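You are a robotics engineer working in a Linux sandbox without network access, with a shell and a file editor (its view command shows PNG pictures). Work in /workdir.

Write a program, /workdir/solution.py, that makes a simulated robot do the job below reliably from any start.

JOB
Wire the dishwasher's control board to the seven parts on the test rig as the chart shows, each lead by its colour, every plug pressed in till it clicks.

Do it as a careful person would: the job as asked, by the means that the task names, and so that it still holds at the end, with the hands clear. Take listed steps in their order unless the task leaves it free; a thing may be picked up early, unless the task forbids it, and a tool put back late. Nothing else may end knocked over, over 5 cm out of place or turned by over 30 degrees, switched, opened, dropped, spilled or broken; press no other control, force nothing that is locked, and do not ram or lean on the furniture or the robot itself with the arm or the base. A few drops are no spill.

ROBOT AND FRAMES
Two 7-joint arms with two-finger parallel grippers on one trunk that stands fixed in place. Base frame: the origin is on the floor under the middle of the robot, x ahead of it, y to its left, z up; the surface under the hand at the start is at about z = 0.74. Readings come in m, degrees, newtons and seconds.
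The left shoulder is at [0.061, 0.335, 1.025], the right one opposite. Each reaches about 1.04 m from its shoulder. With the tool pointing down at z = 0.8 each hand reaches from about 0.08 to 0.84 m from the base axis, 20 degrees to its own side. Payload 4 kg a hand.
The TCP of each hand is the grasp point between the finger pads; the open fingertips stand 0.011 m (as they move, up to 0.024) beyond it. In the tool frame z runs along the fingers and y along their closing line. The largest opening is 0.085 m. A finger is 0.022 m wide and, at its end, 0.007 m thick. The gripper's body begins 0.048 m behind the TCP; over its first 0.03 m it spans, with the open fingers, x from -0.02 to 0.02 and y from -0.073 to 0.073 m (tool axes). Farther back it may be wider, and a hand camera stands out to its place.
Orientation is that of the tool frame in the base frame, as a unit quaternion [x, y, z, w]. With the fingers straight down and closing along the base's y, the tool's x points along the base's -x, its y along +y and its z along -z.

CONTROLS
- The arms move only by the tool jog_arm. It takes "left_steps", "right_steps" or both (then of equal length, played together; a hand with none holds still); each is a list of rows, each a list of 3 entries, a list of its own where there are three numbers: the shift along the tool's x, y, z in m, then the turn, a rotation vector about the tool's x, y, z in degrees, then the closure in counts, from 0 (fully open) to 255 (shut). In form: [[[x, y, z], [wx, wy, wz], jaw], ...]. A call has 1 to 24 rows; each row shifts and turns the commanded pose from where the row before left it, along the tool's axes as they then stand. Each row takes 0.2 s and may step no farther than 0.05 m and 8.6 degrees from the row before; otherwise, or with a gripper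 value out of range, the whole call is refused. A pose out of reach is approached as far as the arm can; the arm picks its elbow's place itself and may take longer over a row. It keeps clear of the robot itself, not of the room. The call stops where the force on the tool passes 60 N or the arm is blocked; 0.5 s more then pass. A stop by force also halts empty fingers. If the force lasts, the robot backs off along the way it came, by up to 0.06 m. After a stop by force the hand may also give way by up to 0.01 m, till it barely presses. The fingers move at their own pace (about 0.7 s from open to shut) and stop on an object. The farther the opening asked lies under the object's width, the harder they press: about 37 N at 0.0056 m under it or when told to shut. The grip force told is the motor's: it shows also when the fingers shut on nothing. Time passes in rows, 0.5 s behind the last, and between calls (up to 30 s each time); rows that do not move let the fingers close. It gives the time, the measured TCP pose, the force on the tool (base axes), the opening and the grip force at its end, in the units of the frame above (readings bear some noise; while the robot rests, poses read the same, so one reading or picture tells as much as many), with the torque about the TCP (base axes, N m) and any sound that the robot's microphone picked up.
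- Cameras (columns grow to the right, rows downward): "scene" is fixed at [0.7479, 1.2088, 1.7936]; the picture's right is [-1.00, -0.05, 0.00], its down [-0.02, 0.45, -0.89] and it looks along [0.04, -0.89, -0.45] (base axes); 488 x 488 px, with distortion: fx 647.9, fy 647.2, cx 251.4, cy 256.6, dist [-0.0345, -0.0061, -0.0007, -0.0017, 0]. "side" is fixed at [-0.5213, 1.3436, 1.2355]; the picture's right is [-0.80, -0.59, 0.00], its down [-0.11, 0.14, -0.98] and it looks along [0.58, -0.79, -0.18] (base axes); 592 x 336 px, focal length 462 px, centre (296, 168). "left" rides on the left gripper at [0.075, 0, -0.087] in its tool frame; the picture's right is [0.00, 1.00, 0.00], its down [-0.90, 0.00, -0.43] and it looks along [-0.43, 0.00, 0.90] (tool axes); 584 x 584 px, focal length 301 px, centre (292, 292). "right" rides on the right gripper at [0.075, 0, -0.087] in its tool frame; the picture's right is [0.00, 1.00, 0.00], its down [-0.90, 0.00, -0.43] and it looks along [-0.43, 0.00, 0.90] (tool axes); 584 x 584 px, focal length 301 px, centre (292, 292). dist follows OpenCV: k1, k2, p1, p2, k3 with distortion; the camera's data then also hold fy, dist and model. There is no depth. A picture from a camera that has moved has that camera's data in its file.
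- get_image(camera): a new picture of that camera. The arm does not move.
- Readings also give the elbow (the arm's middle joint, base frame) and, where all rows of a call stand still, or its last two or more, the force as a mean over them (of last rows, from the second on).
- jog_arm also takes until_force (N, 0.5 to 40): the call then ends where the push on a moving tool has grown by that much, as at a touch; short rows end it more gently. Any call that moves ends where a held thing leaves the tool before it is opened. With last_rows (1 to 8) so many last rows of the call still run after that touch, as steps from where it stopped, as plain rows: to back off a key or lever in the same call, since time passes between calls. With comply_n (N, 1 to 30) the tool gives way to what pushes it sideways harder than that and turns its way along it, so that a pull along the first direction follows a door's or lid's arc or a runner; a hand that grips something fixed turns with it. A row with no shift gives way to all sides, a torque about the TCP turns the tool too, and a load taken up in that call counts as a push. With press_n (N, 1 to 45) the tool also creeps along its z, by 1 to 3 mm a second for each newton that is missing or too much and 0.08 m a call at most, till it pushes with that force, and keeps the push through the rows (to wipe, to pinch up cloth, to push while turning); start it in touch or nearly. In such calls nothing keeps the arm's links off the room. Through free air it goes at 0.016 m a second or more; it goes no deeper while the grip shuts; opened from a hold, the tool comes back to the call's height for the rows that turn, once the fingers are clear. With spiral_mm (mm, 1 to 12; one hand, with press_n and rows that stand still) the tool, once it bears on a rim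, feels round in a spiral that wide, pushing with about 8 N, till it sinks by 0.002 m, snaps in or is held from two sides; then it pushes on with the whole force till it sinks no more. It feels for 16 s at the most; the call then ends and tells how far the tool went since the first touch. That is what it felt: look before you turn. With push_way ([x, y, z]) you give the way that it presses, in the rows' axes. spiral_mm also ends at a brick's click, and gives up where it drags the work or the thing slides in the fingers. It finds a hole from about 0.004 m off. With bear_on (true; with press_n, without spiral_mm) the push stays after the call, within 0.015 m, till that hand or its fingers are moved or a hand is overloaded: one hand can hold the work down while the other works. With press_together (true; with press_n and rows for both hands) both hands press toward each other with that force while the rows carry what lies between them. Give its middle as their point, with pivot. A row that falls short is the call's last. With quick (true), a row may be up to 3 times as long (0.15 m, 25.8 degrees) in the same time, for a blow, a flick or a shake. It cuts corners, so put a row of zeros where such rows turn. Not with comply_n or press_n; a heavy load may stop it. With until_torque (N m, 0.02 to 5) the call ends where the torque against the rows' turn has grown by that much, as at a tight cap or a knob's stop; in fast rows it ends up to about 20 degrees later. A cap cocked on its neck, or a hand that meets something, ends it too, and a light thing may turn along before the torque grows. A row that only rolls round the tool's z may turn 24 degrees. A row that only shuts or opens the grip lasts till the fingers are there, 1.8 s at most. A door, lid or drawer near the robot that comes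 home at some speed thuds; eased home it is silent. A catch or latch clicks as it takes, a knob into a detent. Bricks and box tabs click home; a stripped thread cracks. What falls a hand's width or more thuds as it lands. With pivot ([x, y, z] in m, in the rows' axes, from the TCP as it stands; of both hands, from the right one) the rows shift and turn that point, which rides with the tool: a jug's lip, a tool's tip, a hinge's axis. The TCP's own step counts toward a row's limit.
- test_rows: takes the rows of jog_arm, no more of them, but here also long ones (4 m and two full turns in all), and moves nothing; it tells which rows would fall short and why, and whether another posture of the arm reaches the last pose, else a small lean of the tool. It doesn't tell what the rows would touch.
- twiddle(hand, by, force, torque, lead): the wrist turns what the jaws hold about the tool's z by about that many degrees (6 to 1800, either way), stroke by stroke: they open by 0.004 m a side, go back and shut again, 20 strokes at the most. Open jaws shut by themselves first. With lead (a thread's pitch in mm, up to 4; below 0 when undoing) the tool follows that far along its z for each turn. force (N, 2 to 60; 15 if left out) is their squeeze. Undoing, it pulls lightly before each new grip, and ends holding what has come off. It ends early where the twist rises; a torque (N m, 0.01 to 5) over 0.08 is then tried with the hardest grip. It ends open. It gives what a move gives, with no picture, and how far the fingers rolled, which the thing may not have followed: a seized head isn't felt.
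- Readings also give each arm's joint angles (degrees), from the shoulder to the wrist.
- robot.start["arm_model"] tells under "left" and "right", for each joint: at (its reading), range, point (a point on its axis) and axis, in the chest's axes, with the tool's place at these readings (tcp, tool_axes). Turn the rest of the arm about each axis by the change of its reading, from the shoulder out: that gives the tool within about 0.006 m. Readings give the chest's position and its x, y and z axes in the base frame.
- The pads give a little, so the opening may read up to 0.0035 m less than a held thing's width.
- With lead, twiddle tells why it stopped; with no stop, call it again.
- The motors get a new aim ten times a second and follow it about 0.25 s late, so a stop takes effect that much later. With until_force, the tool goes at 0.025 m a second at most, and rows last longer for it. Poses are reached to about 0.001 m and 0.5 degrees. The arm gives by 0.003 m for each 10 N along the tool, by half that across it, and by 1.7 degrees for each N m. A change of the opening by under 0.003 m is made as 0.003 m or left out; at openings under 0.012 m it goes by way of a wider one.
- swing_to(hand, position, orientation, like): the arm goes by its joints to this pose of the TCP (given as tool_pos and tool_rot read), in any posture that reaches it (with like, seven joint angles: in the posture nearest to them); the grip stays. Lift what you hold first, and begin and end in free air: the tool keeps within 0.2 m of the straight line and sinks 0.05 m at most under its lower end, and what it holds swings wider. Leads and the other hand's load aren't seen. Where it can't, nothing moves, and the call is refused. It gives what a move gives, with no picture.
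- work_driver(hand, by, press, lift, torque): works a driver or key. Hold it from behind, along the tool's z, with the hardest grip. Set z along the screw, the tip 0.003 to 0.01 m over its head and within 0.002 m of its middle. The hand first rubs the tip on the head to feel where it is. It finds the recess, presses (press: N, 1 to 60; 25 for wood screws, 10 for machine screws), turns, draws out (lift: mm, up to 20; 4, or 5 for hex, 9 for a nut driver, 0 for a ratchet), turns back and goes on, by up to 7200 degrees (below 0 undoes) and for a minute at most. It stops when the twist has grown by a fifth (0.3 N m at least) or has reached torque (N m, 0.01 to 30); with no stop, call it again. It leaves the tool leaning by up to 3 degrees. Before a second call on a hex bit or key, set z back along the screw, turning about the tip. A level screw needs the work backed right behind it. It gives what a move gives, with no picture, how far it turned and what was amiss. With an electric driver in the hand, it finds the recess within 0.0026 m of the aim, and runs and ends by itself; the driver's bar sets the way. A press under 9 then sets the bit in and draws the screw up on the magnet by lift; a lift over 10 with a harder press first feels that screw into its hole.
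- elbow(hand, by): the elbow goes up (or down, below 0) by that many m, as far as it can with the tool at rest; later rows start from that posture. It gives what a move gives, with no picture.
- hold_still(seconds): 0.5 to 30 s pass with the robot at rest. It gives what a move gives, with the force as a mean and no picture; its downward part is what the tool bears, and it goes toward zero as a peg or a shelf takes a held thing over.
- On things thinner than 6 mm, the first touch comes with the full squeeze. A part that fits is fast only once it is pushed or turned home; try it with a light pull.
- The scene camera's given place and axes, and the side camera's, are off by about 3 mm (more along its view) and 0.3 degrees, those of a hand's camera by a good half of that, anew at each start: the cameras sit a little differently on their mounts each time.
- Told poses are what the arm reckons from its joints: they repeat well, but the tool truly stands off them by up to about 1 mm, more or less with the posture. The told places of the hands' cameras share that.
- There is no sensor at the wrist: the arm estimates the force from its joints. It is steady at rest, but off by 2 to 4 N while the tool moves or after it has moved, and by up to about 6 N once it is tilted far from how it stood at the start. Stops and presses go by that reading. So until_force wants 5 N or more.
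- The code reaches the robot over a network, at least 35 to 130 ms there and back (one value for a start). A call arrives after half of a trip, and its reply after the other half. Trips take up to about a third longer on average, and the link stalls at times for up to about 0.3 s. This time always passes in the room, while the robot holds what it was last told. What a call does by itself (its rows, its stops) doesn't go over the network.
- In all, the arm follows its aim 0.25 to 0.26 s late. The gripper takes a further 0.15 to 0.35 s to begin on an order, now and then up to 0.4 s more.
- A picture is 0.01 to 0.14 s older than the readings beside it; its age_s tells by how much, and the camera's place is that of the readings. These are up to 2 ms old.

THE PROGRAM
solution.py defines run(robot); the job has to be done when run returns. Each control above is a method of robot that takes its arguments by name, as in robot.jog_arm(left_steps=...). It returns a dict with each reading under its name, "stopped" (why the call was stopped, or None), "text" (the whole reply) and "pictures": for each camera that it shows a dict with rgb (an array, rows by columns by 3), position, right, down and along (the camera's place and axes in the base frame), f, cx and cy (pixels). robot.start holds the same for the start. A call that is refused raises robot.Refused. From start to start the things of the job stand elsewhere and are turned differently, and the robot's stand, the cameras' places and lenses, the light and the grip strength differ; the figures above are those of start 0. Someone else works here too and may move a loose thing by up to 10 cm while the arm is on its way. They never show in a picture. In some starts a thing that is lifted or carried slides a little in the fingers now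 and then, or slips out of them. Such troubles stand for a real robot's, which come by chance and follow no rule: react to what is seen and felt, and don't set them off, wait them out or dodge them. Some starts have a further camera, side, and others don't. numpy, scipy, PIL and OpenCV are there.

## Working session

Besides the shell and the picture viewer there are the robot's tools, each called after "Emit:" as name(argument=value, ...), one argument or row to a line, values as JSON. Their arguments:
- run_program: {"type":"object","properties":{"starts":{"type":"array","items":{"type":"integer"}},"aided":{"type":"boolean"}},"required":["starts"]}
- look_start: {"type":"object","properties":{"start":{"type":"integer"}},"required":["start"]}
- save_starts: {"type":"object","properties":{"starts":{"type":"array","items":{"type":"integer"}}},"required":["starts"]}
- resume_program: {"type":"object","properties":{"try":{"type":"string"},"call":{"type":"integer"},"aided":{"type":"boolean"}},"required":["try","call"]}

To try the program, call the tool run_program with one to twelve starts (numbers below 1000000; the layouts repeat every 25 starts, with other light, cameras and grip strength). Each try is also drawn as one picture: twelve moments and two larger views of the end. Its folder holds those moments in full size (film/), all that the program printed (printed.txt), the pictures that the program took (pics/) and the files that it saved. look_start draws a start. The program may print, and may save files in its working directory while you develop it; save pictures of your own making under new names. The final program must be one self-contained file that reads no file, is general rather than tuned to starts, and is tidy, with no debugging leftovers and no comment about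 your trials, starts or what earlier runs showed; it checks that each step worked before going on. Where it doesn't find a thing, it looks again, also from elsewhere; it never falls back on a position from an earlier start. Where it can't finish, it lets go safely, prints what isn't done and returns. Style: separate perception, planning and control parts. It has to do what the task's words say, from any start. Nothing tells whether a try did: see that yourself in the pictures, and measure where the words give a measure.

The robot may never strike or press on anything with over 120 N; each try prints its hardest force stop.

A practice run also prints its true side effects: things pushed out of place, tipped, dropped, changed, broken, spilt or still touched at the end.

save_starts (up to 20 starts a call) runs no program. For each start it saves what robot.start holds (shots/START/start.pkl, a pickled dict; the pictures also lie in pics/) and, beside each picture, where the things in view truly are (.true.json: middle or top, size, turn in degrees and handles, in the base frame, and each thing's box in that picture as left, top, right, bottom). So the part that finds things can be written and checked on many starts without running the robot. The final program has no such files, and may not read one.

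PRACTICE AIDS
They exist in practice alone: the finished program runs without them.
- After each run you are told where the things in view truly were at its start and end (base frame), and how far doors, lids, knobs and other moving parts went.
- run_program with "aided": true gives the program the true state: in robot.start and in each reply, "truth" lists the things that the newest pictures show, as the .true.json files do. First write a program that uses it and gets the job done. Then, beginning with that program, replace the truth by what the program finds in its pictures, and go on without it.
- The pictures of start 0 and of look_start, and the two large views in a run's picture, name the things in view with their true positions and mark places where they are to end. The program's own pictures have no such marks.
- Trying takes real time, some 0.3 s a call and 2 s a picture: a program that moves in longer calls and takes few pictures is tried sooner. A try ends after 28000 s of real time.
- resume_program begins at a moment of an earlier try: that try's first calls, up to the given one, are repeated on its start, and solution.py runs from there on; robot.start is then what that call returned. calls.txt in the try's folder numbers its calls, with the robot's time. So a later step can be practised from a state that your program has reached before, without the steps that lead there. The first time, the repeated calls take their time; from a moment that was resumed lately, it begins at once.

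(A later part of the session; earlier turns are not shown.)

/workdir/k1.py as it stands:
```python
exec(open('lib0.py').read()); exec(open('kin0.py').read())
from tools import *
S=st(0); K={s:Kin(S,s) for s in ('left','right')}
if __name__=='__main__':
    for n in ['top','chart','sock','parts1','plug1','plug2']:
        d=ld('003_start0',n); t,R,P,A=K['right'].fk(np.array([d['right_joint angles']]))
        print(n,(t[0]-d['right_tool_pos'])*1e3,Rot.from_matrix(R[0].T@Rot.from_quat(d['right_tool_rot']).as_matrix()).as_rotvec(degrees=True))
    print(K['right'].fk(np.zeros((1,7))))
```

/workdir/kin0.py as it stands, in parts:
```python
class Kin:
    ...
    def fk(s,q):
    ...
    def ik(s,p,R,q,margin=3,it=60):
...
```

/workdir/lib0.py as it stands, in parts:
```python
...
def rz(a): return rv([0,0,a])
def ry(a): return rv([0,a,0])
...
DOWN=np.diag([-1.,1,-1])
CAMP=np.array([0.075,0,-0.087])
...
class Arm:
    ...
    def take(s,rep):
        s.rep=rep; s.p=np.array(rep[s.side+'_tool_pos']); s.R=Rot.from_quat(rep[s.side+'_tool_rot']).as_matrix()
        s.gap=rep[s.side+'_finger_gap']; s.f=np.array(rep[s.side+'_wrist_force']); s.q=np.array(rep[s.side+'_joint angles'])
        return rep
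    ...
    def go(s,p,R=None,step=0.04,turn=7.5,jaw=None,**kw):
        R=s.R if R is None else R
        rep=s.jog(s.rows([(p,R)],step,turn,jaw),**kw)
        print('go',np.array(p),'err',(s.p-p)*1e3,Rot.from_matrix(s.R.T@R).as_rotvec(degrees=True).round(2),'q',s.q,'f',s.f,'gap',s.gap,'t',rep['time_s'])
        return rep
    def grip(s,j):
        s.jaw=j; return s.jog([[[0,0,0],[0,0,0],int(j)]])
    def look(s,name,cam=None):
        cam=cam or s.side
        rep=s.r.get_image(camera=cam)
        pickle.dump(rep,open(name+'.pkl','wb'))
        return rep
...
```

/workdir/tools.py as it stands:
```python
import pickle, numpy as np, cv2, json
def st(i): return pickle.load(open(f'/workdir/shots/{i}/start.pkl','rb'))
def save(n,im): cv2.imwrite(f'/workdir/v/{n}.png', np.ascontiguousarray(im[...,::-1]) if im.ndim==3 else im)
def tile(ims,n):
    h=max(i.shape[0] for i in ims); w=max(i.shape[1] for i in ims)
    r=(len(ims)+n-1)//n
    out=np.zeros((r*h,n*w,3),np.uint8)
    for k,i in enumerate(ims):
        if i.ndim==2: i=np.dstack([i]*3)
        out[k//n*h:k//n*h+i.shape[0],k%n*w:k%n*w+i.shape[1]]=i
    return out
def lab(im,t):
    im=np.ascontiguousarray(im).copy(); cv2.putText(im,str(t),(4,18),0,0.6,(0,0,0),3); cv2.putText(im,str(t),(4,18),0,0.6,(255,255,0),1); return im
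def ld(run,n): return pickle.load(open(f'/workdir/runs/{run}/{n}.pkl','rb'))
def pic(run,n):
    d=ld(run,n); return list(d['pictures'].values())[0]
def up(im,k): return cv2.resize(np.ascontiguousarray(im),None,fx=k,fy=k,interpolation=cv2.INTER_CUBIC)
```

View /workdir/v/a.png

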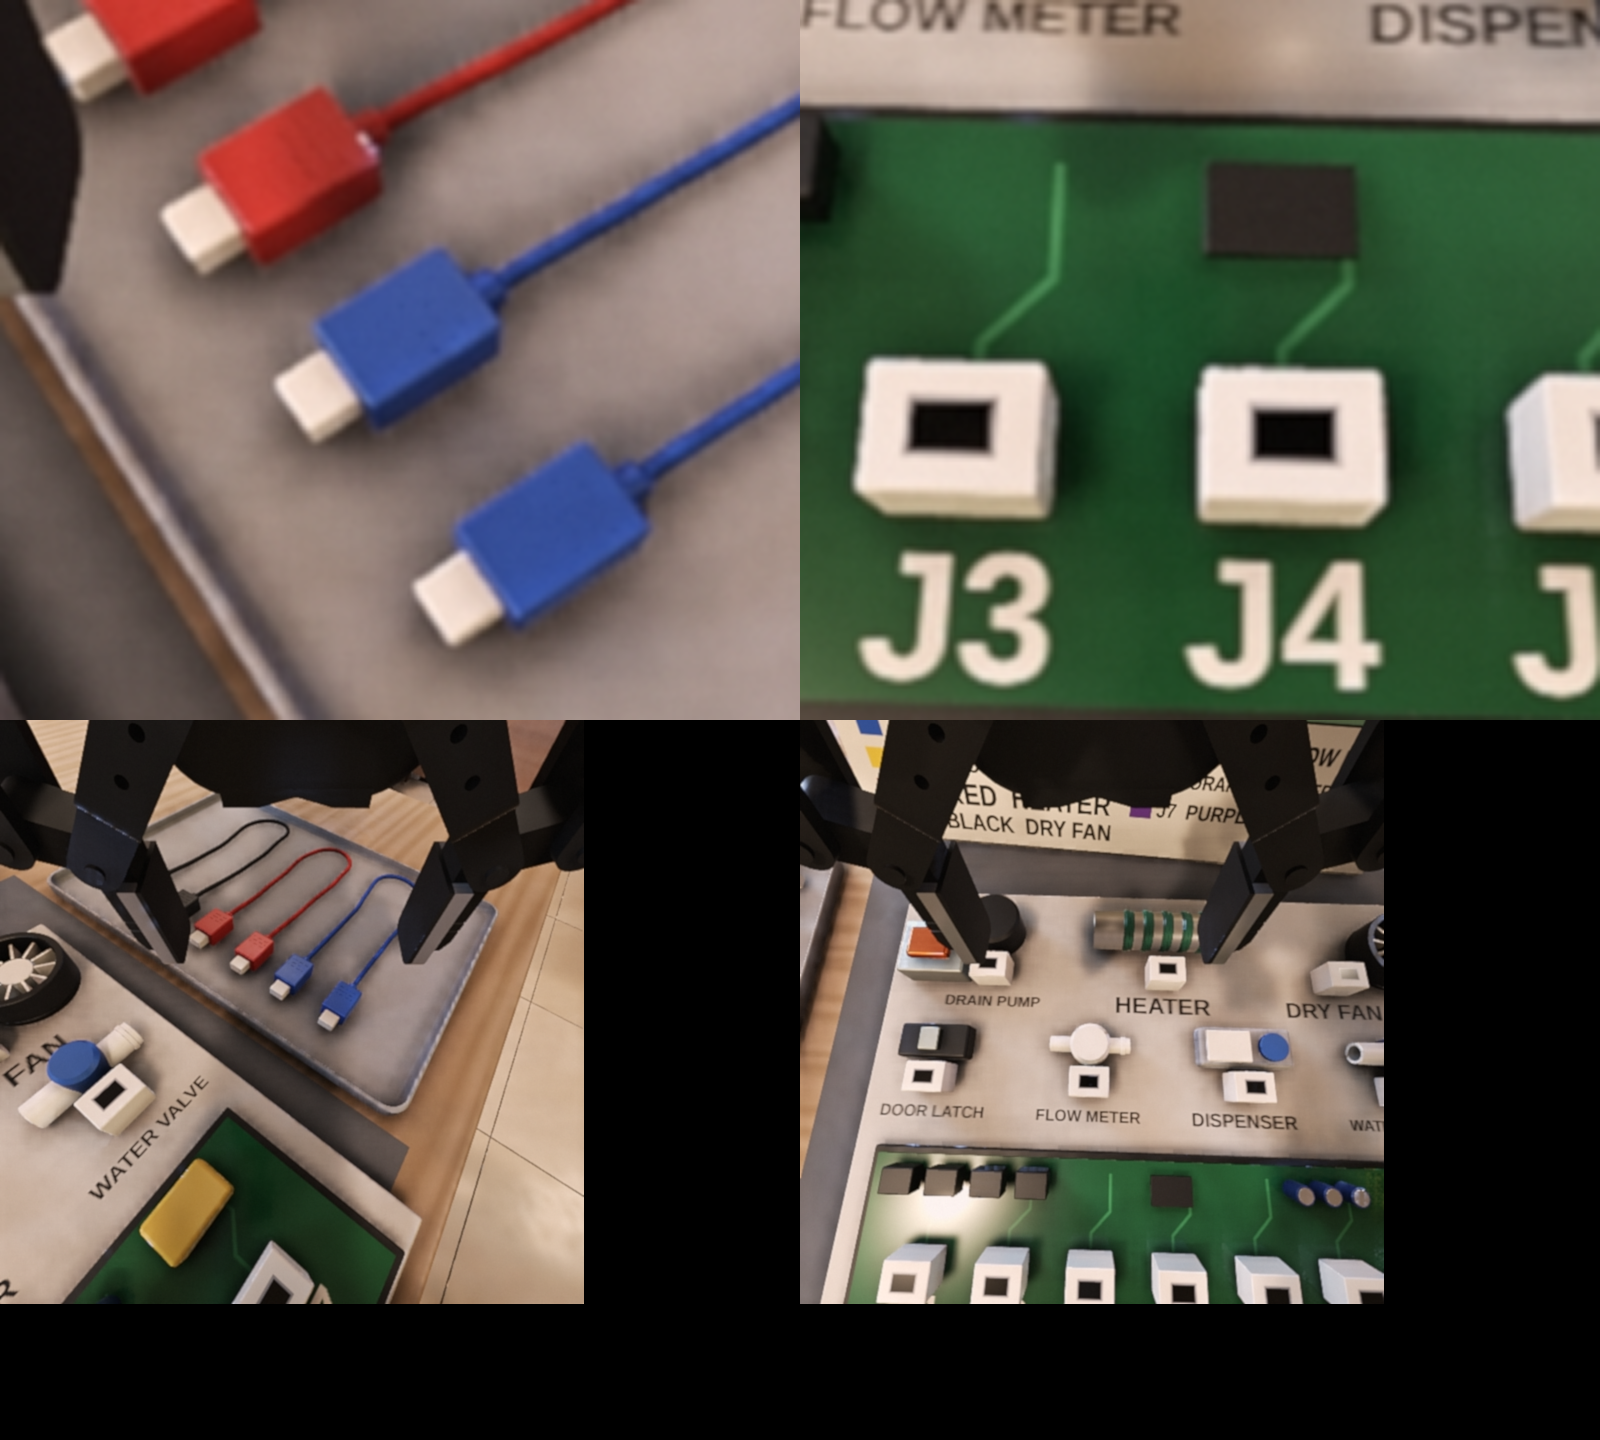

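```bash
cd /workdir; cat runs/003_start0/printed.txt | head -20; cat >> tools.py <<'E'
def proj(c,P):
    P=np.asarray(P,float); d=P-c['position']; z=d@c['along']
    x,y=d@c['right']/z,d@c['down']/z
    if 'dist' in c and c['dist'] is not None:
        k=c['dist']; r2=x*x+y*y
        if c.get('model','radial')=='radial':
            s=1+k[0]*r2+k[1]*r2**2+k[4]*r2**3
            x,y=x*s+2*k[2]*x*y+k[3]*(r2+2*x*x),y*s+k[2]*(r2+2*y*y)+2*k[3]*x*y
    return np.stack([c['cx']+c['f']*x,c['cy']+c.get('fy',c['f'])*y],-1)
def ray(c,uv):
    uv=np.asarray(uv,float)
    d=c['along']+(uv[...,:1]-c['cx'])/c['f']*c['right']+(uv[...,1:]-c['cy'])/c['f']*c['down']
    return d/np.linalg.norm(d,axis=-1,keepdims=True)
def onz(c,uv,z):
    d=ray(c,uv); return c['position']+d*((z-c['position'][2])/d[...,2:])
def tri(obs):
    A=0;b=0
    for c,uv in obs:
        d=ray(c,uv); M=np.eye(3)-np.outer(d,d); A=A+M; b=b+M@c['position']
    P=np.linalg.solve(A,b); return P,[np.round(proj(c,P)-uv,1).tolist() for c,uv in obs]
E
cat > m1.py <<'E'
from tools import *
np.set_printoptions(precision=4,suppress=True)
r='003_start0'
C={n:pic(r,n) for n in ['top','chart','sock','parts1','parts2','plug0','plug1','plug2']}
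def holes(c):
    g=cv2.cvtColor(c['rgb'],cv2.COLOR_RGB2GRAY).astype(np.float32)
    n,L,S,ce=cv2.connectedComponentsWithStats((g<150).astype(np.uint8),connectivity=4)
    out=[]
    for i in range(1,n):
        if 25<S[i,4]<900:
            m=(L==i).astype(np.uint8); ring=cv2.dilate(m,np.ones((7,7)))-cv2.dilate(m,np.ones((3,3)))
            rr=cv2.minAreaRect(cv2.findNonZero(m))
            if g[ring>0].min()>150 and g[ring>0].mean()>200 and S[i,4]>0.8*(rr[1][0]+1)*(rr[1][1]+1): out.append(ce[i])
    return out
G=[]
for n,c in C.items():
    for h in holes(c):
        p=onz(c,h,0.78)
        for g in G:
            if np.linalg.norm(g[0]-p)<0.02: g[1].append((c,h)); break
        else: G.append((p,[(c,h)]))
for p,o in sorted(G,key=lambda g:(round(g[0][0]/0.1),-g[0][1])):
    if len(o)>1: print(*tri(o))
E
python3 m1.py; sed -i 's/^if __name__.*/if __name__=="__main__":\n    print(K["right"].fk(np.zeros((1,7))));t,R,_,_=K["right"].fk(np.array([[9.9,18.4,20.9,99.7,-16.2,39.,-161.1],[6.9,47.7,21.3,74.3,-16.1,66.8,-164.2],[-20.2,76.2,66.3,16.8,-57.4,105.2,-142.9]]));print(t)\nif 0:/' k1.py; python3 k1.py
```

```text
go [ 0.6901 -0.37    1.0092] err [-61.8999 -60.8      1.6248] [-0.14  8.8   0.09] q [  -8.1   57.8    4.2   21.4   -0.3  117.3 -169.2] f [-2.6  1.2 -0.4] gap 0.0852 t 2.8
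taken
dict_keys(['stopped', 'text', 'taken', 'truth', 'pictures'])
time_s: 2.8
left_tool_pos: [0.5003, 0.5105, 1.0539]
left_tool_rot: [0.001, 1.0, 0.0, 0.001]
left_wrist_force: [-0.3, -0.4, 0.4]
left_wrist_torque: [0.05, -0.14, 0.02]
left_finger_gap: 0.0852
left_gripper_force: 0.0
left_joint angles: [9.3, 28.5, 53.1, 77.2, -22.5, 85.1, -137.7]
left_elbow: [0.264, 0.3051, 1.392]
right_tool_pos: [0.6282, -0.4308, 1.0108]
right_tool_rot: [-0.001, 0.989, -0.001, -0.146]
right_wrist_force: [-2.6, 1.2, -0.4]
right_wrist_torque: [-0.15, -0.5, 0.15]
right_finger_gap: 0.0852
right_gripper_force: 0.0
right_joint angles: [-8.1, 57.8, 4.2, 21.4, -0.3, 117.3, -169.2]
right_elbow: [0.412, -0.385, 1.2492]
[ 0.5788 -0.2493  0.7807] [[0.4, -0.4], [-0.7, 0.6], [0.0, 0.9], [-0.3, -0.6]]
[ 0.5766 -0.2969  0.7853] [[0.7, -1.4], [-1.5, 1.3], [0.8, 0.9], [4.4, 17.3], [-2.8, -6.8], [-0.3, -8.9]]
[ 0.5762 -0.3412  0.7804] [[0.3, -0.7], [-0.7, 0.5], [0.1, 0.3], [0.5, 1.3], [0.1, -0.4]]
[ 0.5749 -0.3873  0.7805] [[0.3, -0.6], [-0.5, 0.3], [0.1, 0.3], [0.6, 1.3], [-0.1, -0.5]]
[ 0.5739 -0.4336  0.7793] [[0.1, -0.1], [-0.5, -0.1], [0.6, 0.3]]
[ 0.5727 -0.4799  0.779 ] [[0.1, -0.1], [-0.5, 0.0], [0.6, 0.2]]
[ 0.5718 -0.5249  0.7795] [[1.2, 0.3], [-2.4, 0.5], [-0.6, -0.4], [-1.2, 0.4]]
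[ 0.6793 -0.2405  0.7748] [[0.2, -0.2], [-0.3, 0.8], [-0.1, -0.5]]
[ 0.6766 -0.3403  0.7739] [[0.2, -0.6], [-0.4, 0.4], [0.4, 0.9], [-0.3, -0.2]]
[ 0.7508 -0.3921  0.7737] [[0.2, -0.2], [-0.8, -0.1], [0.2, 0.3], [0.8, 0.3]]
[ 0.6736 -0.4407  0.774 ] [[0.1, -0.4], [0.1, 0.9], [-0.3, -0.2]]
[ 0.7488 -0.5131  0.7718] [[0.2, 0.2], [-0.2, -0.1]]
[ 0.6715 -0.5404  0.7741] [[0.1, -0.1], [0.2, -0.7], [-0.9, -0.2], [1.3, 1.4]]
(array([[ 0.0597, -0.3286,  2.0693]]), array([[[-1.    , -0.0002, -0.    ],
        [ 0.0002, -1.    ,  0.0001],
        [-0.    ,  0.0001,  1.    ]]]), array([[[ 0.0599, -0.33  ,  0.8963],
        [ 0.0599, -0.3354,  1.0247],
        [ 0.0599, -0.3418,  1.235 ],
        [ 0.0599, -0.3354,  1.4455],
        [ 0.0598, -0.329 ,  1.6539],
        [ 0.0598, -0.3289,  1.7598],
        [ 0.0598, -0.3286,  1.9273]]]), array([[[ 0.    ,  0.    ,  1.    ],
        [ 0.0004,  1.    ,  0.    ],
        [-0.    ,  0.    , -1.    ],
        [ 0.0004,  1.    , -0.    ],
        [ 0.    , -0.    , -1.    ],
        [ 0.0003,  1.    , -0.0001],
        [ 0.    , -0.0001, -1.    ]]]))
[[ 0.5997 -0.3706  1.0008]
 [ 0.6048 -0.3705  0.8453]
 [ 0.6413 -0.6591  0.8456]]
```

```bash
cd /workdir; cat >> kin0.py <<'E'
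RNG=np.random.default_rng(0)
def postures(K,p,R,n=150,margin=3):
    q0=RNG.uniform(K.lim[:,0],K.lim[:,1],(n,7))
    q,e=K.ik(np.array(p,float),R,q0,margin)
    return q[e<1e-3]
def swing(a,p,R,like=None):
    K=Kin(a.r.start if 'arm_model' in a.r.start else START,a.side)
    if like is None:
        q=np.vstack([postures(K,p,R,margin=10),postures(K,p,R,40)])
        _,_,P,_=K.fk(q)
        m=np.minimum(q-K.lim[:,0],K.lim[:,1]-q).min(1)
        c=np.abs(q-a.q).sum(1)/100+np.maximum(0,25-m)/8+np.maximum(0,1.2-P[:,3,2])*10
        like=q[np.argmin(c)]
    rep=a.take(a.r.swing_to(hand=a.side,position=list(map(float,p)),orientation=Rot.from_matrix(R).as_quat().tolist(),like=list(map(float,like))))
    print('swing',a.side,np.array(p),'err',(a.p-p)*1e3,'like',np.round(like),'q',a.q,rep['stopped'],rep['time_s'])
    return rep
CAMR=np.array([[0,1,0],[-0.902,0,-0.432],[-0.432,0,0.902]]).T
def look_at(c,t,roll=0):
    "camera at c looking at t; roll 0: camera above the gripper"
    al=np.array(t,float)-c; al/=np.linalg.norm(al); r=np.cross(al,[0,0,1.]); r/=np.linalg.norm(r); d=np.cross(al,r)
    R=np.array([r,d,al]).T@rz(roll)@CAMR.T
    return np.array(c)-R@CAMP,R
def plugs(rep,col): 
    return [t for t in rep['truth'] if t['name'].startswith(col)]
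E
cat > k2.py <<'E'
from k1 import *
for th in (90,80,70,60,50):
  for y in (-0.22,-0.37,-0.55):
    R=ry(-th)@rz(180)@DOWN
    q=postures(K['right'],np.array([0.575,y,0.795])-R[:,2]*0.018,R,300)
    if len(q):
        m=np.minimum(q-K['right'].lim[:,0],K['right'].lim[:,1]-q).min(1); P=K['right'].fk(q)[2]
        ok=np.argsort(-m)[:3]
        print(th,y,len(q),[(q[i].round().astype(int).tolist(),int(m[i]),P[i,3].round(2).tolist()) for i in ok[:2]])
    else: print(th,y,'none')
E
python3 k2.py
```

```text
90 -0.22 162 [([-105, -107, -133, 131, -50, -70, -71], 14, [0.15, 0.06, 0.89]), ([-110, -104, -137, 131, -50, -77, -66], 14, [0.18, 0.06, 0.92])]
90 -0.37 166 [([-62, 113, -41, 134, 52, -88, 77], 11, [0.23, -0.68, 0.86]), ([-62, 113, -41, 134, 52, -89, 76], 11, [0.24, -0.68, 0.86])]
90 -0.55 102 [([-84, 96, -38, 121, 63, -62, 45], 24, [0.1, -0.75, 0.99]), ([-83, 94, -36, 121, 63, -65, 44], 24, [0.11, -0.75, 1.0])]
80 -0.22 145 [([-95, -117, -113, 137, 161, 58, 77], 8, [0.08, 0.04, 0.83]), ([-100, -110, -118, 137, 155, 62, 88], 8, [0.11, 0.06, 0.87])]
80 -0.37 72 [([-134, -120, -115, 140, 151, 100, 82], 4, [0.3, -0.06, 0.81]), ([-69, 120, -58, 140, 31, -79, 97], 4, [0.18, -0.67, 0.82])]
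80 -0.55 102 [([-93, 100, -55, 126, 39, -42, 69], 18, [0.03, -0.74, 0.96]), ([-96, 105, -60, 126, -148, 37, -100], 18, [0.01, -0.74, 0.92])]
70 -0.22 129 [([-99, -120, -95, 140, 9, -67, -123], 5, [0.1, 0.03, 0.81]), ([-99, -120, -95, 140, 9, -67, -122], 5, [0.1, 0.03, 0.81])]
70 -0.37 none
70 -0.55 179 [([-95, 106, -73, 129, -6, -39, 112], 16, [0.01, -0.73, 0.91]), ([-95, 105, -72, 129, -4, -39, 109], 16, [0.01, -0.74, 0.92])]
60 -0.22 152 [([-107, -101, -95, 140, 23, -73, -107], 5, [0.17, 0.07, 0.94]), ([-107, -100, -97, 140, 22, -72, -105], 5, [0.17, 0.07, 0.95])]
60 -0.37 none
60 -0.55 194 [([-91, 102, -83, 128, 150, 48, -56], 16, [0.04, -0.74, 0.94]), ([-90, 99, -80, 128, 152, 46, -60], 16, [0.05, -0.75, 0.96])]
50 -0.22 202 [([-24, 96, -87, 135, 145, 107, -103], 9, [0.44, -0.51, 0.99]), ([-111, -89, -92, 135, 41, -70, -104], 9, [0.2, 0.07, 1.03])]
50 -0.37 184 [([-55, 96, -86, 139, 146, 86, -84], 6, [0.29, -0.68, 0.99]), ([-55, 95, -86, 139, 146, 86, -85], 6, [0.29, -0.68, 0.99])]
50 -0.55 181 [([-85, 91, -84, 125, 134, 51, -55], 20, [0.08, -0.75, 1.02]), ([-85, 100, -92, 125, 131, 59, -46], 20, [0.08, -0.75, 0.96])]
```

```bash
cd /workdir; cat > e2.py <<'E'
Z=np.array([0,0,1.])
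def graspR(n,a):
    a=np.radians(a); z=np.sin(a)*n-np.cos(a)*Z; x=-np.cos(a)*n-np.sin(a)*Z
    return np.array([x,np.cross(z,x),z]).T
def run(robot):
    a=Arm(robot,'right'); l=Arm(robot,'left')
    yaw=np.radians(-99+3); n=np.array([np.cos(yaw),np.sin(yaw),0])
    c=np.array([0.581,-0.083,0.75]); front=c+n*0.0075
    R=graspR(n,40); p=front-n*0.0245; p[2]=0.744+0.0251+0.001
    swing(a,p+[0,0,0.12],R); a.grip(160); print(a.gap); a.look('pre')
    a.go(p+[0,0,0.03],R); a.look('pre2')
    a.go(p,R,step=0.005,until_force=8); a.look('pre3');a.look('s0','scene')
    print(a.grip(255)['text']); a.look('grip')
    for h in (0.05,0.15,0.25,0.35):
        a.go(p+[0,0,h],R,step=0.02); r=a.look('lift%d'%(h*100)); a.look('s%d'%(h*100),'scene'); r=a.look('d%d'%(h*100),'side')
        print(plugs(r,'yellow'))
    R2=rz(96)@R
    a.go([0.58,-0.15,1.15],R2); a.look('turn'); a.look('s_turn','scene')
    R3=ry(-50)@rz(180)@DOWN
    a.go([0.58,-0.15,1.15],R3); a.look('turn2'); a.look('s_turn2','scene')
    swing(l,*look_at([0.5,0.2,1.05],[0.58,-0.15,1.0])); 
    for i in range(3):
        r=l.look('l%d'%i); print(plugs(r,'yellow')); robot.hold_still(seconds=1)
E
cat lib0.py kin0.py e2.py > solution.py
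```

```text
(no output)
```

Emit:
run_program(
  starts=[0],
  aided=true,
)

```text
start 0: the program crashed; ended at 30 s after 33 calls; force stops 0; side effects: tr yellow lead a is still touched; picture: runs/004_start0/film.png
truly, at the start (base frame, m): yellow harness lead middle [0.6, 0.013, 0.747]; yellow harness plug middle [0.581, -0.083, 0.75], turned -99.0 degrees; yellow harness plug middle [0.619, -0.083, 0.75], turned -88.0 degrees; blue harness lead middle [0.635, -0.754, 0.747]; blue harness plug middle [0.616, -0.658, 0.75], turned -90.0 degrees; blue harness plug middle [0.654, -0.658, 0.75], turned -92.0 degrees; green harness lead middle [0.672, 0.012, 0.747]; green harness plug middle [0.653, -0.084, 0.75], turned -93.0 degrees; green harness plug middle [0.691, -0.084, 0.75], turned -96.0 degrees; red harness lead middle [0.707, -0.753, 0.747]; red harness plug middle [0.688, -0.658, 0.75], turned -88.0 degrees; red harness plug middle [0.726, -0.658, 0.75], turned -87.0 degrees; purple harness lead middle [0.744, 0.012, 0.747]; purple harness plug middle [0.725, -0.084, 0.75], turned -99.0 degrees; purple harness plug middle [0.763, -0.084, 0.75], turned -88.0 degrees; black harness lead middle [0.779, -0.754, 0.747]
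truly, at the end (base frame, m): yellow harness lead middle [0.556, -0.213, 1.022]; yellow harness plug middle [0.598, -0.151, 1.131], turned 118.0 degrees; yellow harness plug middle [0.547, -0.197, 0.858], turned 176.0 degrees; blue harness lead middle [0.635, -0.754, 0.747]; blue harness plug middle [0.616, -0.658, 0.75], turned -90.0 degrees; blue harness plug middle [0.654, -0.658, 0.75], turned -92.0 degrees; green harness lead middle [0.672, 0.012, 0.747]; green harness plug middle [0.653, -0.084, 0.75], turned -122.0 degrees; green harness plug middle [0.691, -0.084, 0.75], turned -126.0 degrees; red harness lead middle [0.707, -0.753, 0.747]; red harness plug middle [0.688, -0.658, 0.75], turned -88.0 degrees; red harness plug middle [0.726, -0.658, 0.75], turned -87.0 degrees; purple harness lead middle [0.744, 0.012, 0.747]; purple harness plug middle [0.725, -0.084, 0.75], turned -125.0 degrees; purple harness plug middle [0.763, -0.084, 0.75], turned -122.0 degrees; black harness lead middle [0.779, -0.754, 0.747]
 35.6  19.1   0.7 117.7  59.6] f [-0.8  1.1  0.3] gap 0.0173 t 21.0
[{'name': 'yellow harness lead', 'centre': [0.603, -0.003, 0.849], 'corners': [[0.581, -0.063, 0.93], [0.622, -0.072, 0.768], [0.613, 0.049, 0.834], [0.591, 0.05, 0.854]], 'top_z': 0.93}, {'name': 'yellow harness plug', 'centre': [0.579, -0.083, 0.93], 'size': [0.012, 0.017, 0.033], 'yaw': -151.0, 'tilt': 89, 'foot_top_z': [0.924, 0.936]}, {'name': 'yellow harness plug', 'centre': [0.622, -0.089, 0.756], 'size': [0.012, 0.017, 0.033], 'yaw': -44.0, 'tilt': 57, 'foot_top_z': [0.74, 0.773]}]
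go [ 0.5828 -0.0661  1.1201] err [  -2.777    -3.0069 -161.8   ] [ 0.69 -0.39 -0.02] q [ 45.5  68.9  35.6  19.5   1.1 117.9  60. ] f [-0.9  1.2 -0.3] gap 0.0173 t 21.9
[{'name': 'yellow harness lead', 'centre': [0.6, -0.006, 0.854], 'corners': [[0.581, -0.065, 0.939], [0.623, -0.073, 0.769], [0.607, 0.046, 0.838], [0.587, 0.046, 0.86]], 'top_z': 0.939}, {'name': 'yellow harness plug', 'centre': [0.579, -0.085, 0.939], 'size': [0.012, 0.017, 0.033], 'yaw': -148.0, 'tilt': 89, 'foot_top_z': [0.932, 0.945]}, {'name': 'yellow harness plug', 'centre': [0.623, -0.09, 0.757], 'size': [0.012, 0.017, 0.033], 'yaw': -32.0, 'tilt': 56, 'foot_top_z': [0.739, 0.775]}]
go [ 0.58 -0.15  1.15] err [-0.7  0.6  0. ] [0.33 0.13 0.24] q [ 49.1   7.7  23.4  92.9  19.5  45.  143.9] f [2.8 0.9 2. ] gap 0.0173 t 25.3
go [ 0.58 -0.15  1.15] err [-0.5  0.4  0.4] [   8.99   -0.07 -104.48] q [ -16.2   49.  -107.8   92.6   92.3  101.4  175. ] f [1.9 0.5 1.2] gap 0.0173 t 29.5
Traceback (most recent call last):
  File "solution.py", line 131, in run
    swing(l,*look_at([0.5,0.2,1.05],[0.58,-0.15,1.0]));
    ~~~~~^^^^^^^^^^^^^^^^^^^^^^^^^^^^^^^^^^^^^^^^^^^^^
  File "solution.py", line 100, in swing
    rep=a.take(a.r.swing_to(hand=a.side,position=list(map(float,p)),orientation=Rot.from_matrix(R).as_quat().tolist(),like=list(map(float,like))))
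               ~~~~~~~~~~~~^^^^^^^^^^^^^^^^^^^^^^^^^^^^^^^^^^^^^^^^^^^^^^^^^^^^^^^^^^^^^^^^^^^^^^^^^^^^^^^^^^^^^^^^^^^^^^^^^^^^^^^^^^^^^^^^^^^^^^
Refused: it found no way there; nothing moved
```

```bash
cd /workdir; grep -E "^(go|swing|0\.|STOP|right_(fing|grip|wrist))" runs/004_start0/printed.txt | cut -c1-220; python3 -c "
from tools import *
r='004_start0'
f=lambda n: lab(pic(r,n)['rgb'],n)
g=lambda n: lab(up(pic(r,n)['rgb'][195:487,196:488],2),n)
h=lambda n: lab(up(pic(r,n)['rgb'][80:274,150:344],3),n)
save('a',tile([f('pre'),f('pre3'),f('grip'),g('s0'),g('s15'),h('d35'),f('turn'),g('s_turn'),g('s_turn2')],3))
"
```

```text
swing right [ 0.5828 -0.0661  0.8901] err [0.223  0.1931 0.3   ] like [ 46.  73.  33.  24.   1. 111.  56.] q [ 45.6  72.4  30.7  23.9   2.9 111.5  55.3] None 10.6
0.0317
go [ 0.5828 -0.0661  0.8001] err [-0.477  -0.0069  0.4   ] [ 0.06  0.07 -0.15] q [ 46.4  77.5  28.9  29.3   2.1 102.3  51.3] f [-2.6  3.4  0.3] gap 0.0317 t 13.4
go [ 0.5828 -0.0661  0.7701] err [-0.477   0.3931  1.    ] [-0.21  0.11  0.03] q [ 46.   80.3  28.3  28.1   1.8 101.1  50.2] f [-3.   1.5  3.7] gap 0.0317 t 15.6
right_wrist_force: [-0.9, 1.2, 2.0]
right_wrist_torque: [-0.16, -0.3, 0.32]
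right_finger_gap: 0.0173
right_gripper_force: 36.6
go [ 0.5828 -0.0661  0.8201] err [-0.477  -0.3069 -0.5   ] [-0.27  0.02  0.14] q [ 46.   76.2  28.3  28.5   2.9 104.2  52.1] f [-0.7  2.9  0.3] gap 0.0173 t 18.0
go [ 0.5828 -0.0661  0.9201] err [-0.177   0.0931  1.1   ] [-0.08 -0.25 -0.01] q [ 44.4  71.5  28.7  19.6   5.3 116.   56.9] f [-1.4  1.5  0.1] gap 0.0173 t 19.9
go [ 0.5828 -0.0661  1.0201] err [ -2.277   -0.5069 -69.5   ] [ 0.69 -0.39 -0.02] q [ 45.5  69.7  35.6  19.1   0.7 117.7  59.6] f [-0.8  1.1  0.3] gap 0.0173 t 21.0
go [ 0.5828 -0.0661  1.1201] err [  -2.777    -3.0069 -161.8   ] [ 0.69 -0.39 -0.02] q [ 45.5  68.9  35.6  19.5   1.1 117.9  60. ] f [-0.9  1.2 -0.3] gap 0.0173 t 21.9
go [ 0.58 -0.15  1.15] err [-0.7  0.6  0. ] [0.33 0.13 0.24] q [ 49.1   7.7  23.4  92.9  19.5  45.  143.9] f [2.8 0.9 2. ] gap 0.0173 t 25.3
go [ 0.58 -0.15  1.15] err [-0.5  0.4  0.4] [   8.99   -0.07 -104.48] q [ -16.2   49.  -107.8   92.6   92.3  101.4  175. ] f [1.9 0.5 1.2] gap 0.0173 t 29.5
```

View /workdir/v/a.png

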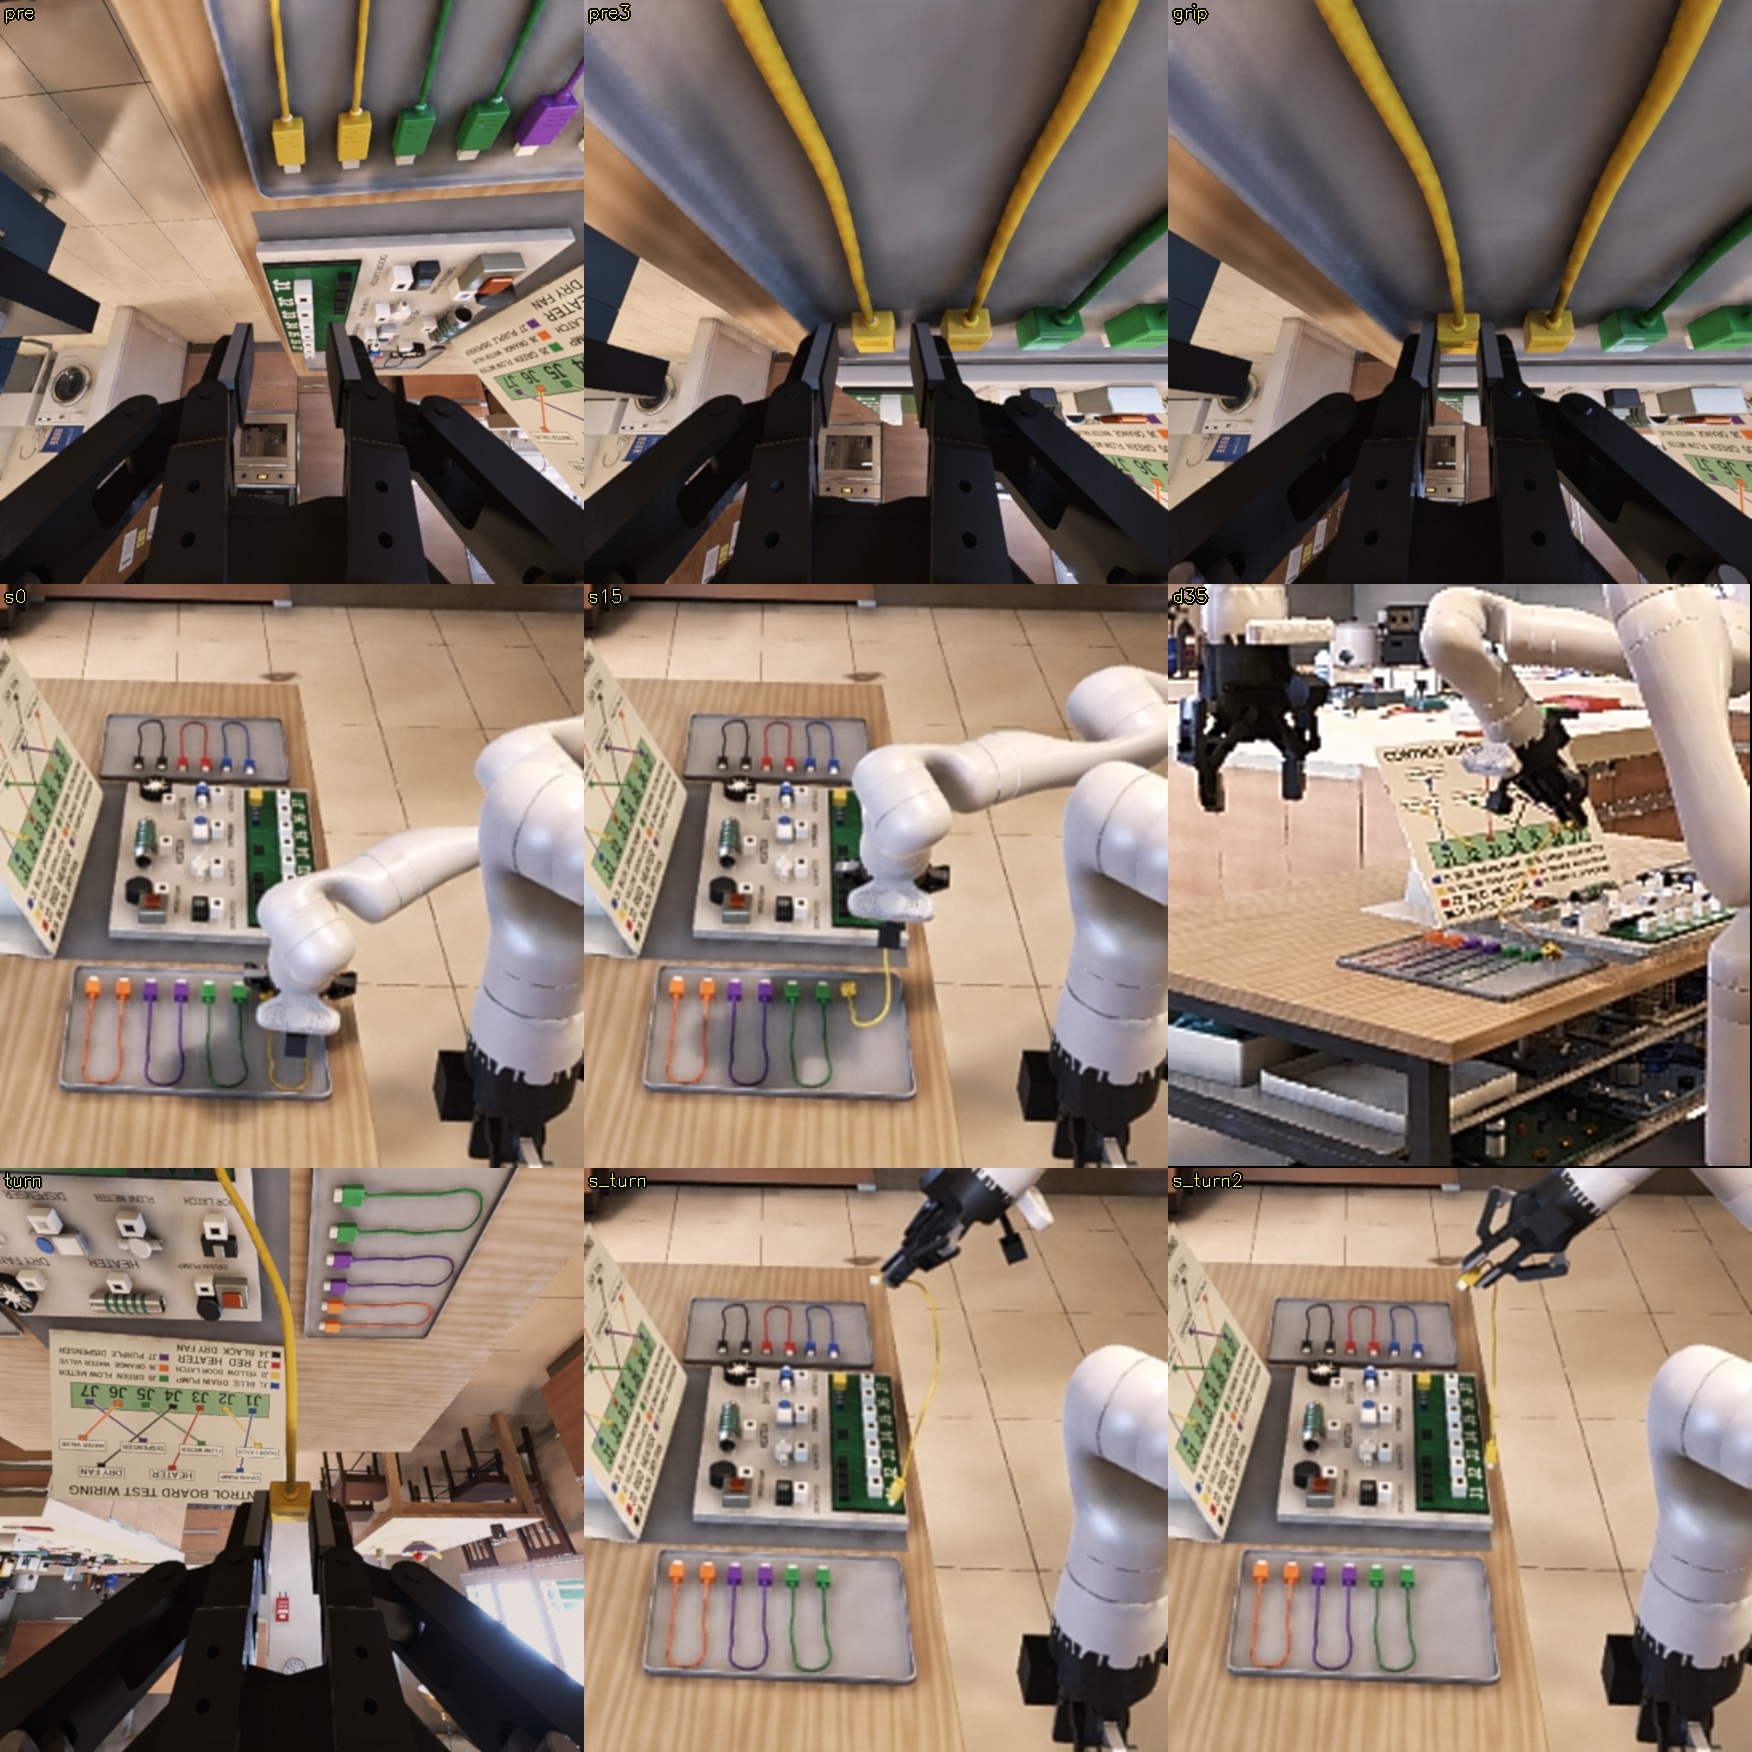

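```bash
cd /workdir; cat >> kin0.py <<'E'
Z=np.array([0,0,1.])
def graspR(n,a):
    a=np.radians(a); z=np.sin(a)*n-np.cos(a)*Z; x=-np.cos(a)*n-np.sin(a)*Z
    return np.array([x,np.cross(z,x),z]).T
import os
START=pickle.load(open('/workdir/shots/0/start.pkl','rb')) if os.path.exists('/workdir/shots/0/start.pkl') else None
E
cat > e3.py <<'E'
def run(robot):
    print('START',START is not None)
    a=Arm(robot,'right'); l=Arm(robot,'left')
    yaw=np.radians(-99+3); n=np.array([np.cos(yaw),np.sin(yaw),0])
    c=np.array([0.581,-0.083,0.75]); front=c+n*0.0075
    R=graspR(n,40); p=front-n*0.0245; p[2]=0.744+0.0251+0.001
    swing(a,p+[0,0,0.08],R); a.grip(160)
    a.go(p+[0,0,0.02],R)
    a.go(p,R,step=0.005,until_force=8)
    a.grip(255)
    a.go(p+[0,0,0.08],R,step=0.02)
    R2=rz(-90)@ry(50)@DOWN
    a.go([0.575,-0.14,0.87],R2); a.look('s1','scene')
    R3=rz(-1.5)@ry(-50)@rz(180)@DOWN
    s=np.array([0.5775,-0.295,0.780])
    swing(a,s+[-0.019,0,0.06],R3); a.look('s2','scene'); r=a.look('r2'); print(plugs(r,'yellow'))
    for c in ([0.5,0.0,0.9],[0.5,0.05,0.95],[0.5,0.1,1.0]):
        try:
            swing(l,*look_at(np.array(c),s+[0,0,0.03])); l.look('l2'); break
        except robot.Refused as e: print(e)
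    a.go(s+[-0.019,0,0.04],R3,step=0.005);a.look('r3'); l.look('l3')
E
cat lib0.py kin0.py e3.py > solution.py
```

```text
(no output)
```

Emit:
run_program(
  starts=[0],
  aided=true,
)

```text
start 0: the program ran to its end; ended at 41 s after 17 calls; force stops 0; side effects: tr yellow lead a is still touched; picture: runs/005_start0/film.png
truly, at the start (base frame, m): yellow harness lead middle [0.6, 0.013, 0.747]; yellow harness plug middle [0.581, -0.083, 0.75], turned -99.0 degrees; yellow harness plug middle [0.619, -0.083, 0.75], turned -88.0 degrees; blue harness lead middle [0.635, -0.754, 0.747]; blue harness plug middle [0.616, -0.658, 0.75], turned -90.0 degrees; blue harness plug middle [0.654, -0.658, 0.75], turned -92.0 degrees; green harness lead middle [0.672, 0.012, 0.747]; green harness plug middle [0.653, -0.084, 0.75], turned -93.0 degrees; green harness plug middle [0.691, -0.084, 0.75], turned -96.0 degrees; red harness lead middle [0.707, -0.753, 0.747]; red harness plug middle [0.688, -0.658, 0.75], turned -88.0 degrees; red harness plug middle [0.726, -0.658, 0.75], turned -87.0 degrees; purple harness lead middle [0.744, 0.012, 0.747]; purple harness plug middle [0.725, -0.084, 0.75], turned -99.0 degrees; purple harness plug middle [0.763, -0.084, 0.75], turned -88.0 degrees; black harness lead middle [0.779, -0.754, 0.747]
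truly, at the end (base frame, m): yellow harness lead middle [0.641, -0.233, 0.827]; yellow harness plug middle [0.581, -0.296, 0.801], turned -179.0 degrees; yellow harness plug middle [0.628, -0.119, 0.757], turned -90.0 degrees; blue harness lead middle [0.635, -0.754, 0.747]; blue harness plug middle [0.616, -0.658, 0.75], turned -90.0 degrees; blue harness plug middle [0.654, -0.658, 0.75], turned -92.0 degrees; green harness lead middle [0.672, 0.012, 0.747]; green harness plug middle [0.653, -0.084, 0.75], turned -32.0 degrees; green harness plug middle [0.691, -0.084, 0.75], turned -35.0 degrees; red harness lead middle [0.707, -0.753, 0.747]; red harness plug middle [0.688, -0.658, 0.75], turned -88.0 degrees; red harness plug middle [0.726, -0.658, 0.75], turned -87.0 degrees; purple harness lead middle [0.744, 0.012, 0.747]; purple harness plug middle [0.725, -0.084, 0.75], turned -32.0 degrees; purple harness plug middle [0.763, -0.084, 0.75], turned -31.0 degrees; black harness lead middle [0.779, -0.754, 0.747]
START True
swing right [ 0.5828 -0.0661  0.8501] err [-0.377  -0.0069 -0.3   ] like [ 47.  75.  34.  27.  -1. 107.  55.] q [ 46.6  74.3  31.7  27.8   1.  106.5  53.9] None 10.5
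go [ 0.5828 -0.0661  0.7901] err [-0.377  -0.2069 -0.5   ] [-0.    0.01  0.39] q [ 46.7  78.5  30.4  29.4   0.5 101.4  51.8] f [-1.4  3.3  1.2] gap 0.0317 t 12.8
go [ 0.5828 -0.0661  0.7701] err [0.223  0.0931 1.9   ] [-0.17  0.01 -0.06] q [ 46.3  80.2  30.1  28.5   0.2 100.8  50.6] f [-4.7  1.6  5.4] gap 0.0312 t 14.2
go [ 0.5828 -0.0661  0.8501] err [0.223  0.0931 0.1   ] [ 0.2  -0.1   0.24] q [ 46.3  74.2  30.2  27.7   2.4 106.5  54.1] f [-1.4  2.1 -1.5] gap 0.0173 t 16.9
go [ 0.575 -0.14   0.87 ] err [0.  0.4 1.1] [ 0.25 -0.2  -0.15] q [-12.6  48.7 -11.9  91.3 -50.9  57.9 129. ] f [-2.  -1.4  0.4] gap 0.0173 t 20.0
swing right [ 0.5585 -0.295   0.84  ] err [0.3 0.1 0.2] like [-16.  45. -34. 140. -27. -58.  28.] q [-16.9  45.5 -35.3 140.2 -27.8 -58.3  28.5] None 28.5
[{'name': 'yellow harness lead', 'centre': [0.64, -0.231, 0.839], 'corners': [[0.592, -0.293, 0.872], [0.687, -0.227, 0.849], [0.633, -0.136, 0.765], [0.576, -0.297, 0.855]], 'top_z': 0.877}, {'name': 'yellow harness plug', 'centre': [0.582, -0.296, 0.822], 'size': [0.012, 0.017, 0.033], 'yaw': -179.0, 'tilt': 12, 'foot_top_z': [0.804, 0.839]}, {'name': 'yellow harness plug', 'centre': [0.629, -0.118, 0.758], 'size': [0.012, 0.017, 0.033], 'yaw': -113.0, 'tilt': 68, 'foot_top_z': [0.744, 0.771]}]
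it found no way there; nothing moved
swing left [ 0.5202 -0.0398  0.8812] err [-0.1685  0.1824 -0.1297] like [  5.  70.  -6. 110.  70. -88.   1.] q [  3.3  69.9  -8.7 109.4  71.4 -86.    1.7] None 39.1
go [ 0.5585 -0.295   0.82  ] err [-0.5  0.4 -0.2] [-0.1  -0.05  0.06] q [-15.9  49.8 -33.9 140.3 -25.5 -62.3  27.3] f [1.2 0.  2.6] gap 0.0175 t 40.7
```

```bash
cd /workdir; cat runs/005_start0/calls.txt | tail -3; python3 -c "
from tools import *
r='005_start0'
f=lambda n: lab(pic(r,n)['rgb'],n)
g=lambda n: lab(up(pic(r,n)['rgb'][195:487,196:488],2),n)
save('a',tile([g('s1'),g('s2'),f('r2'),f('l2'),f('r3'),f('l3')],3))
"
```

```text
14 40.7 s jog_arm
15 40.7 s get_image
16 40.8 s get_image
```

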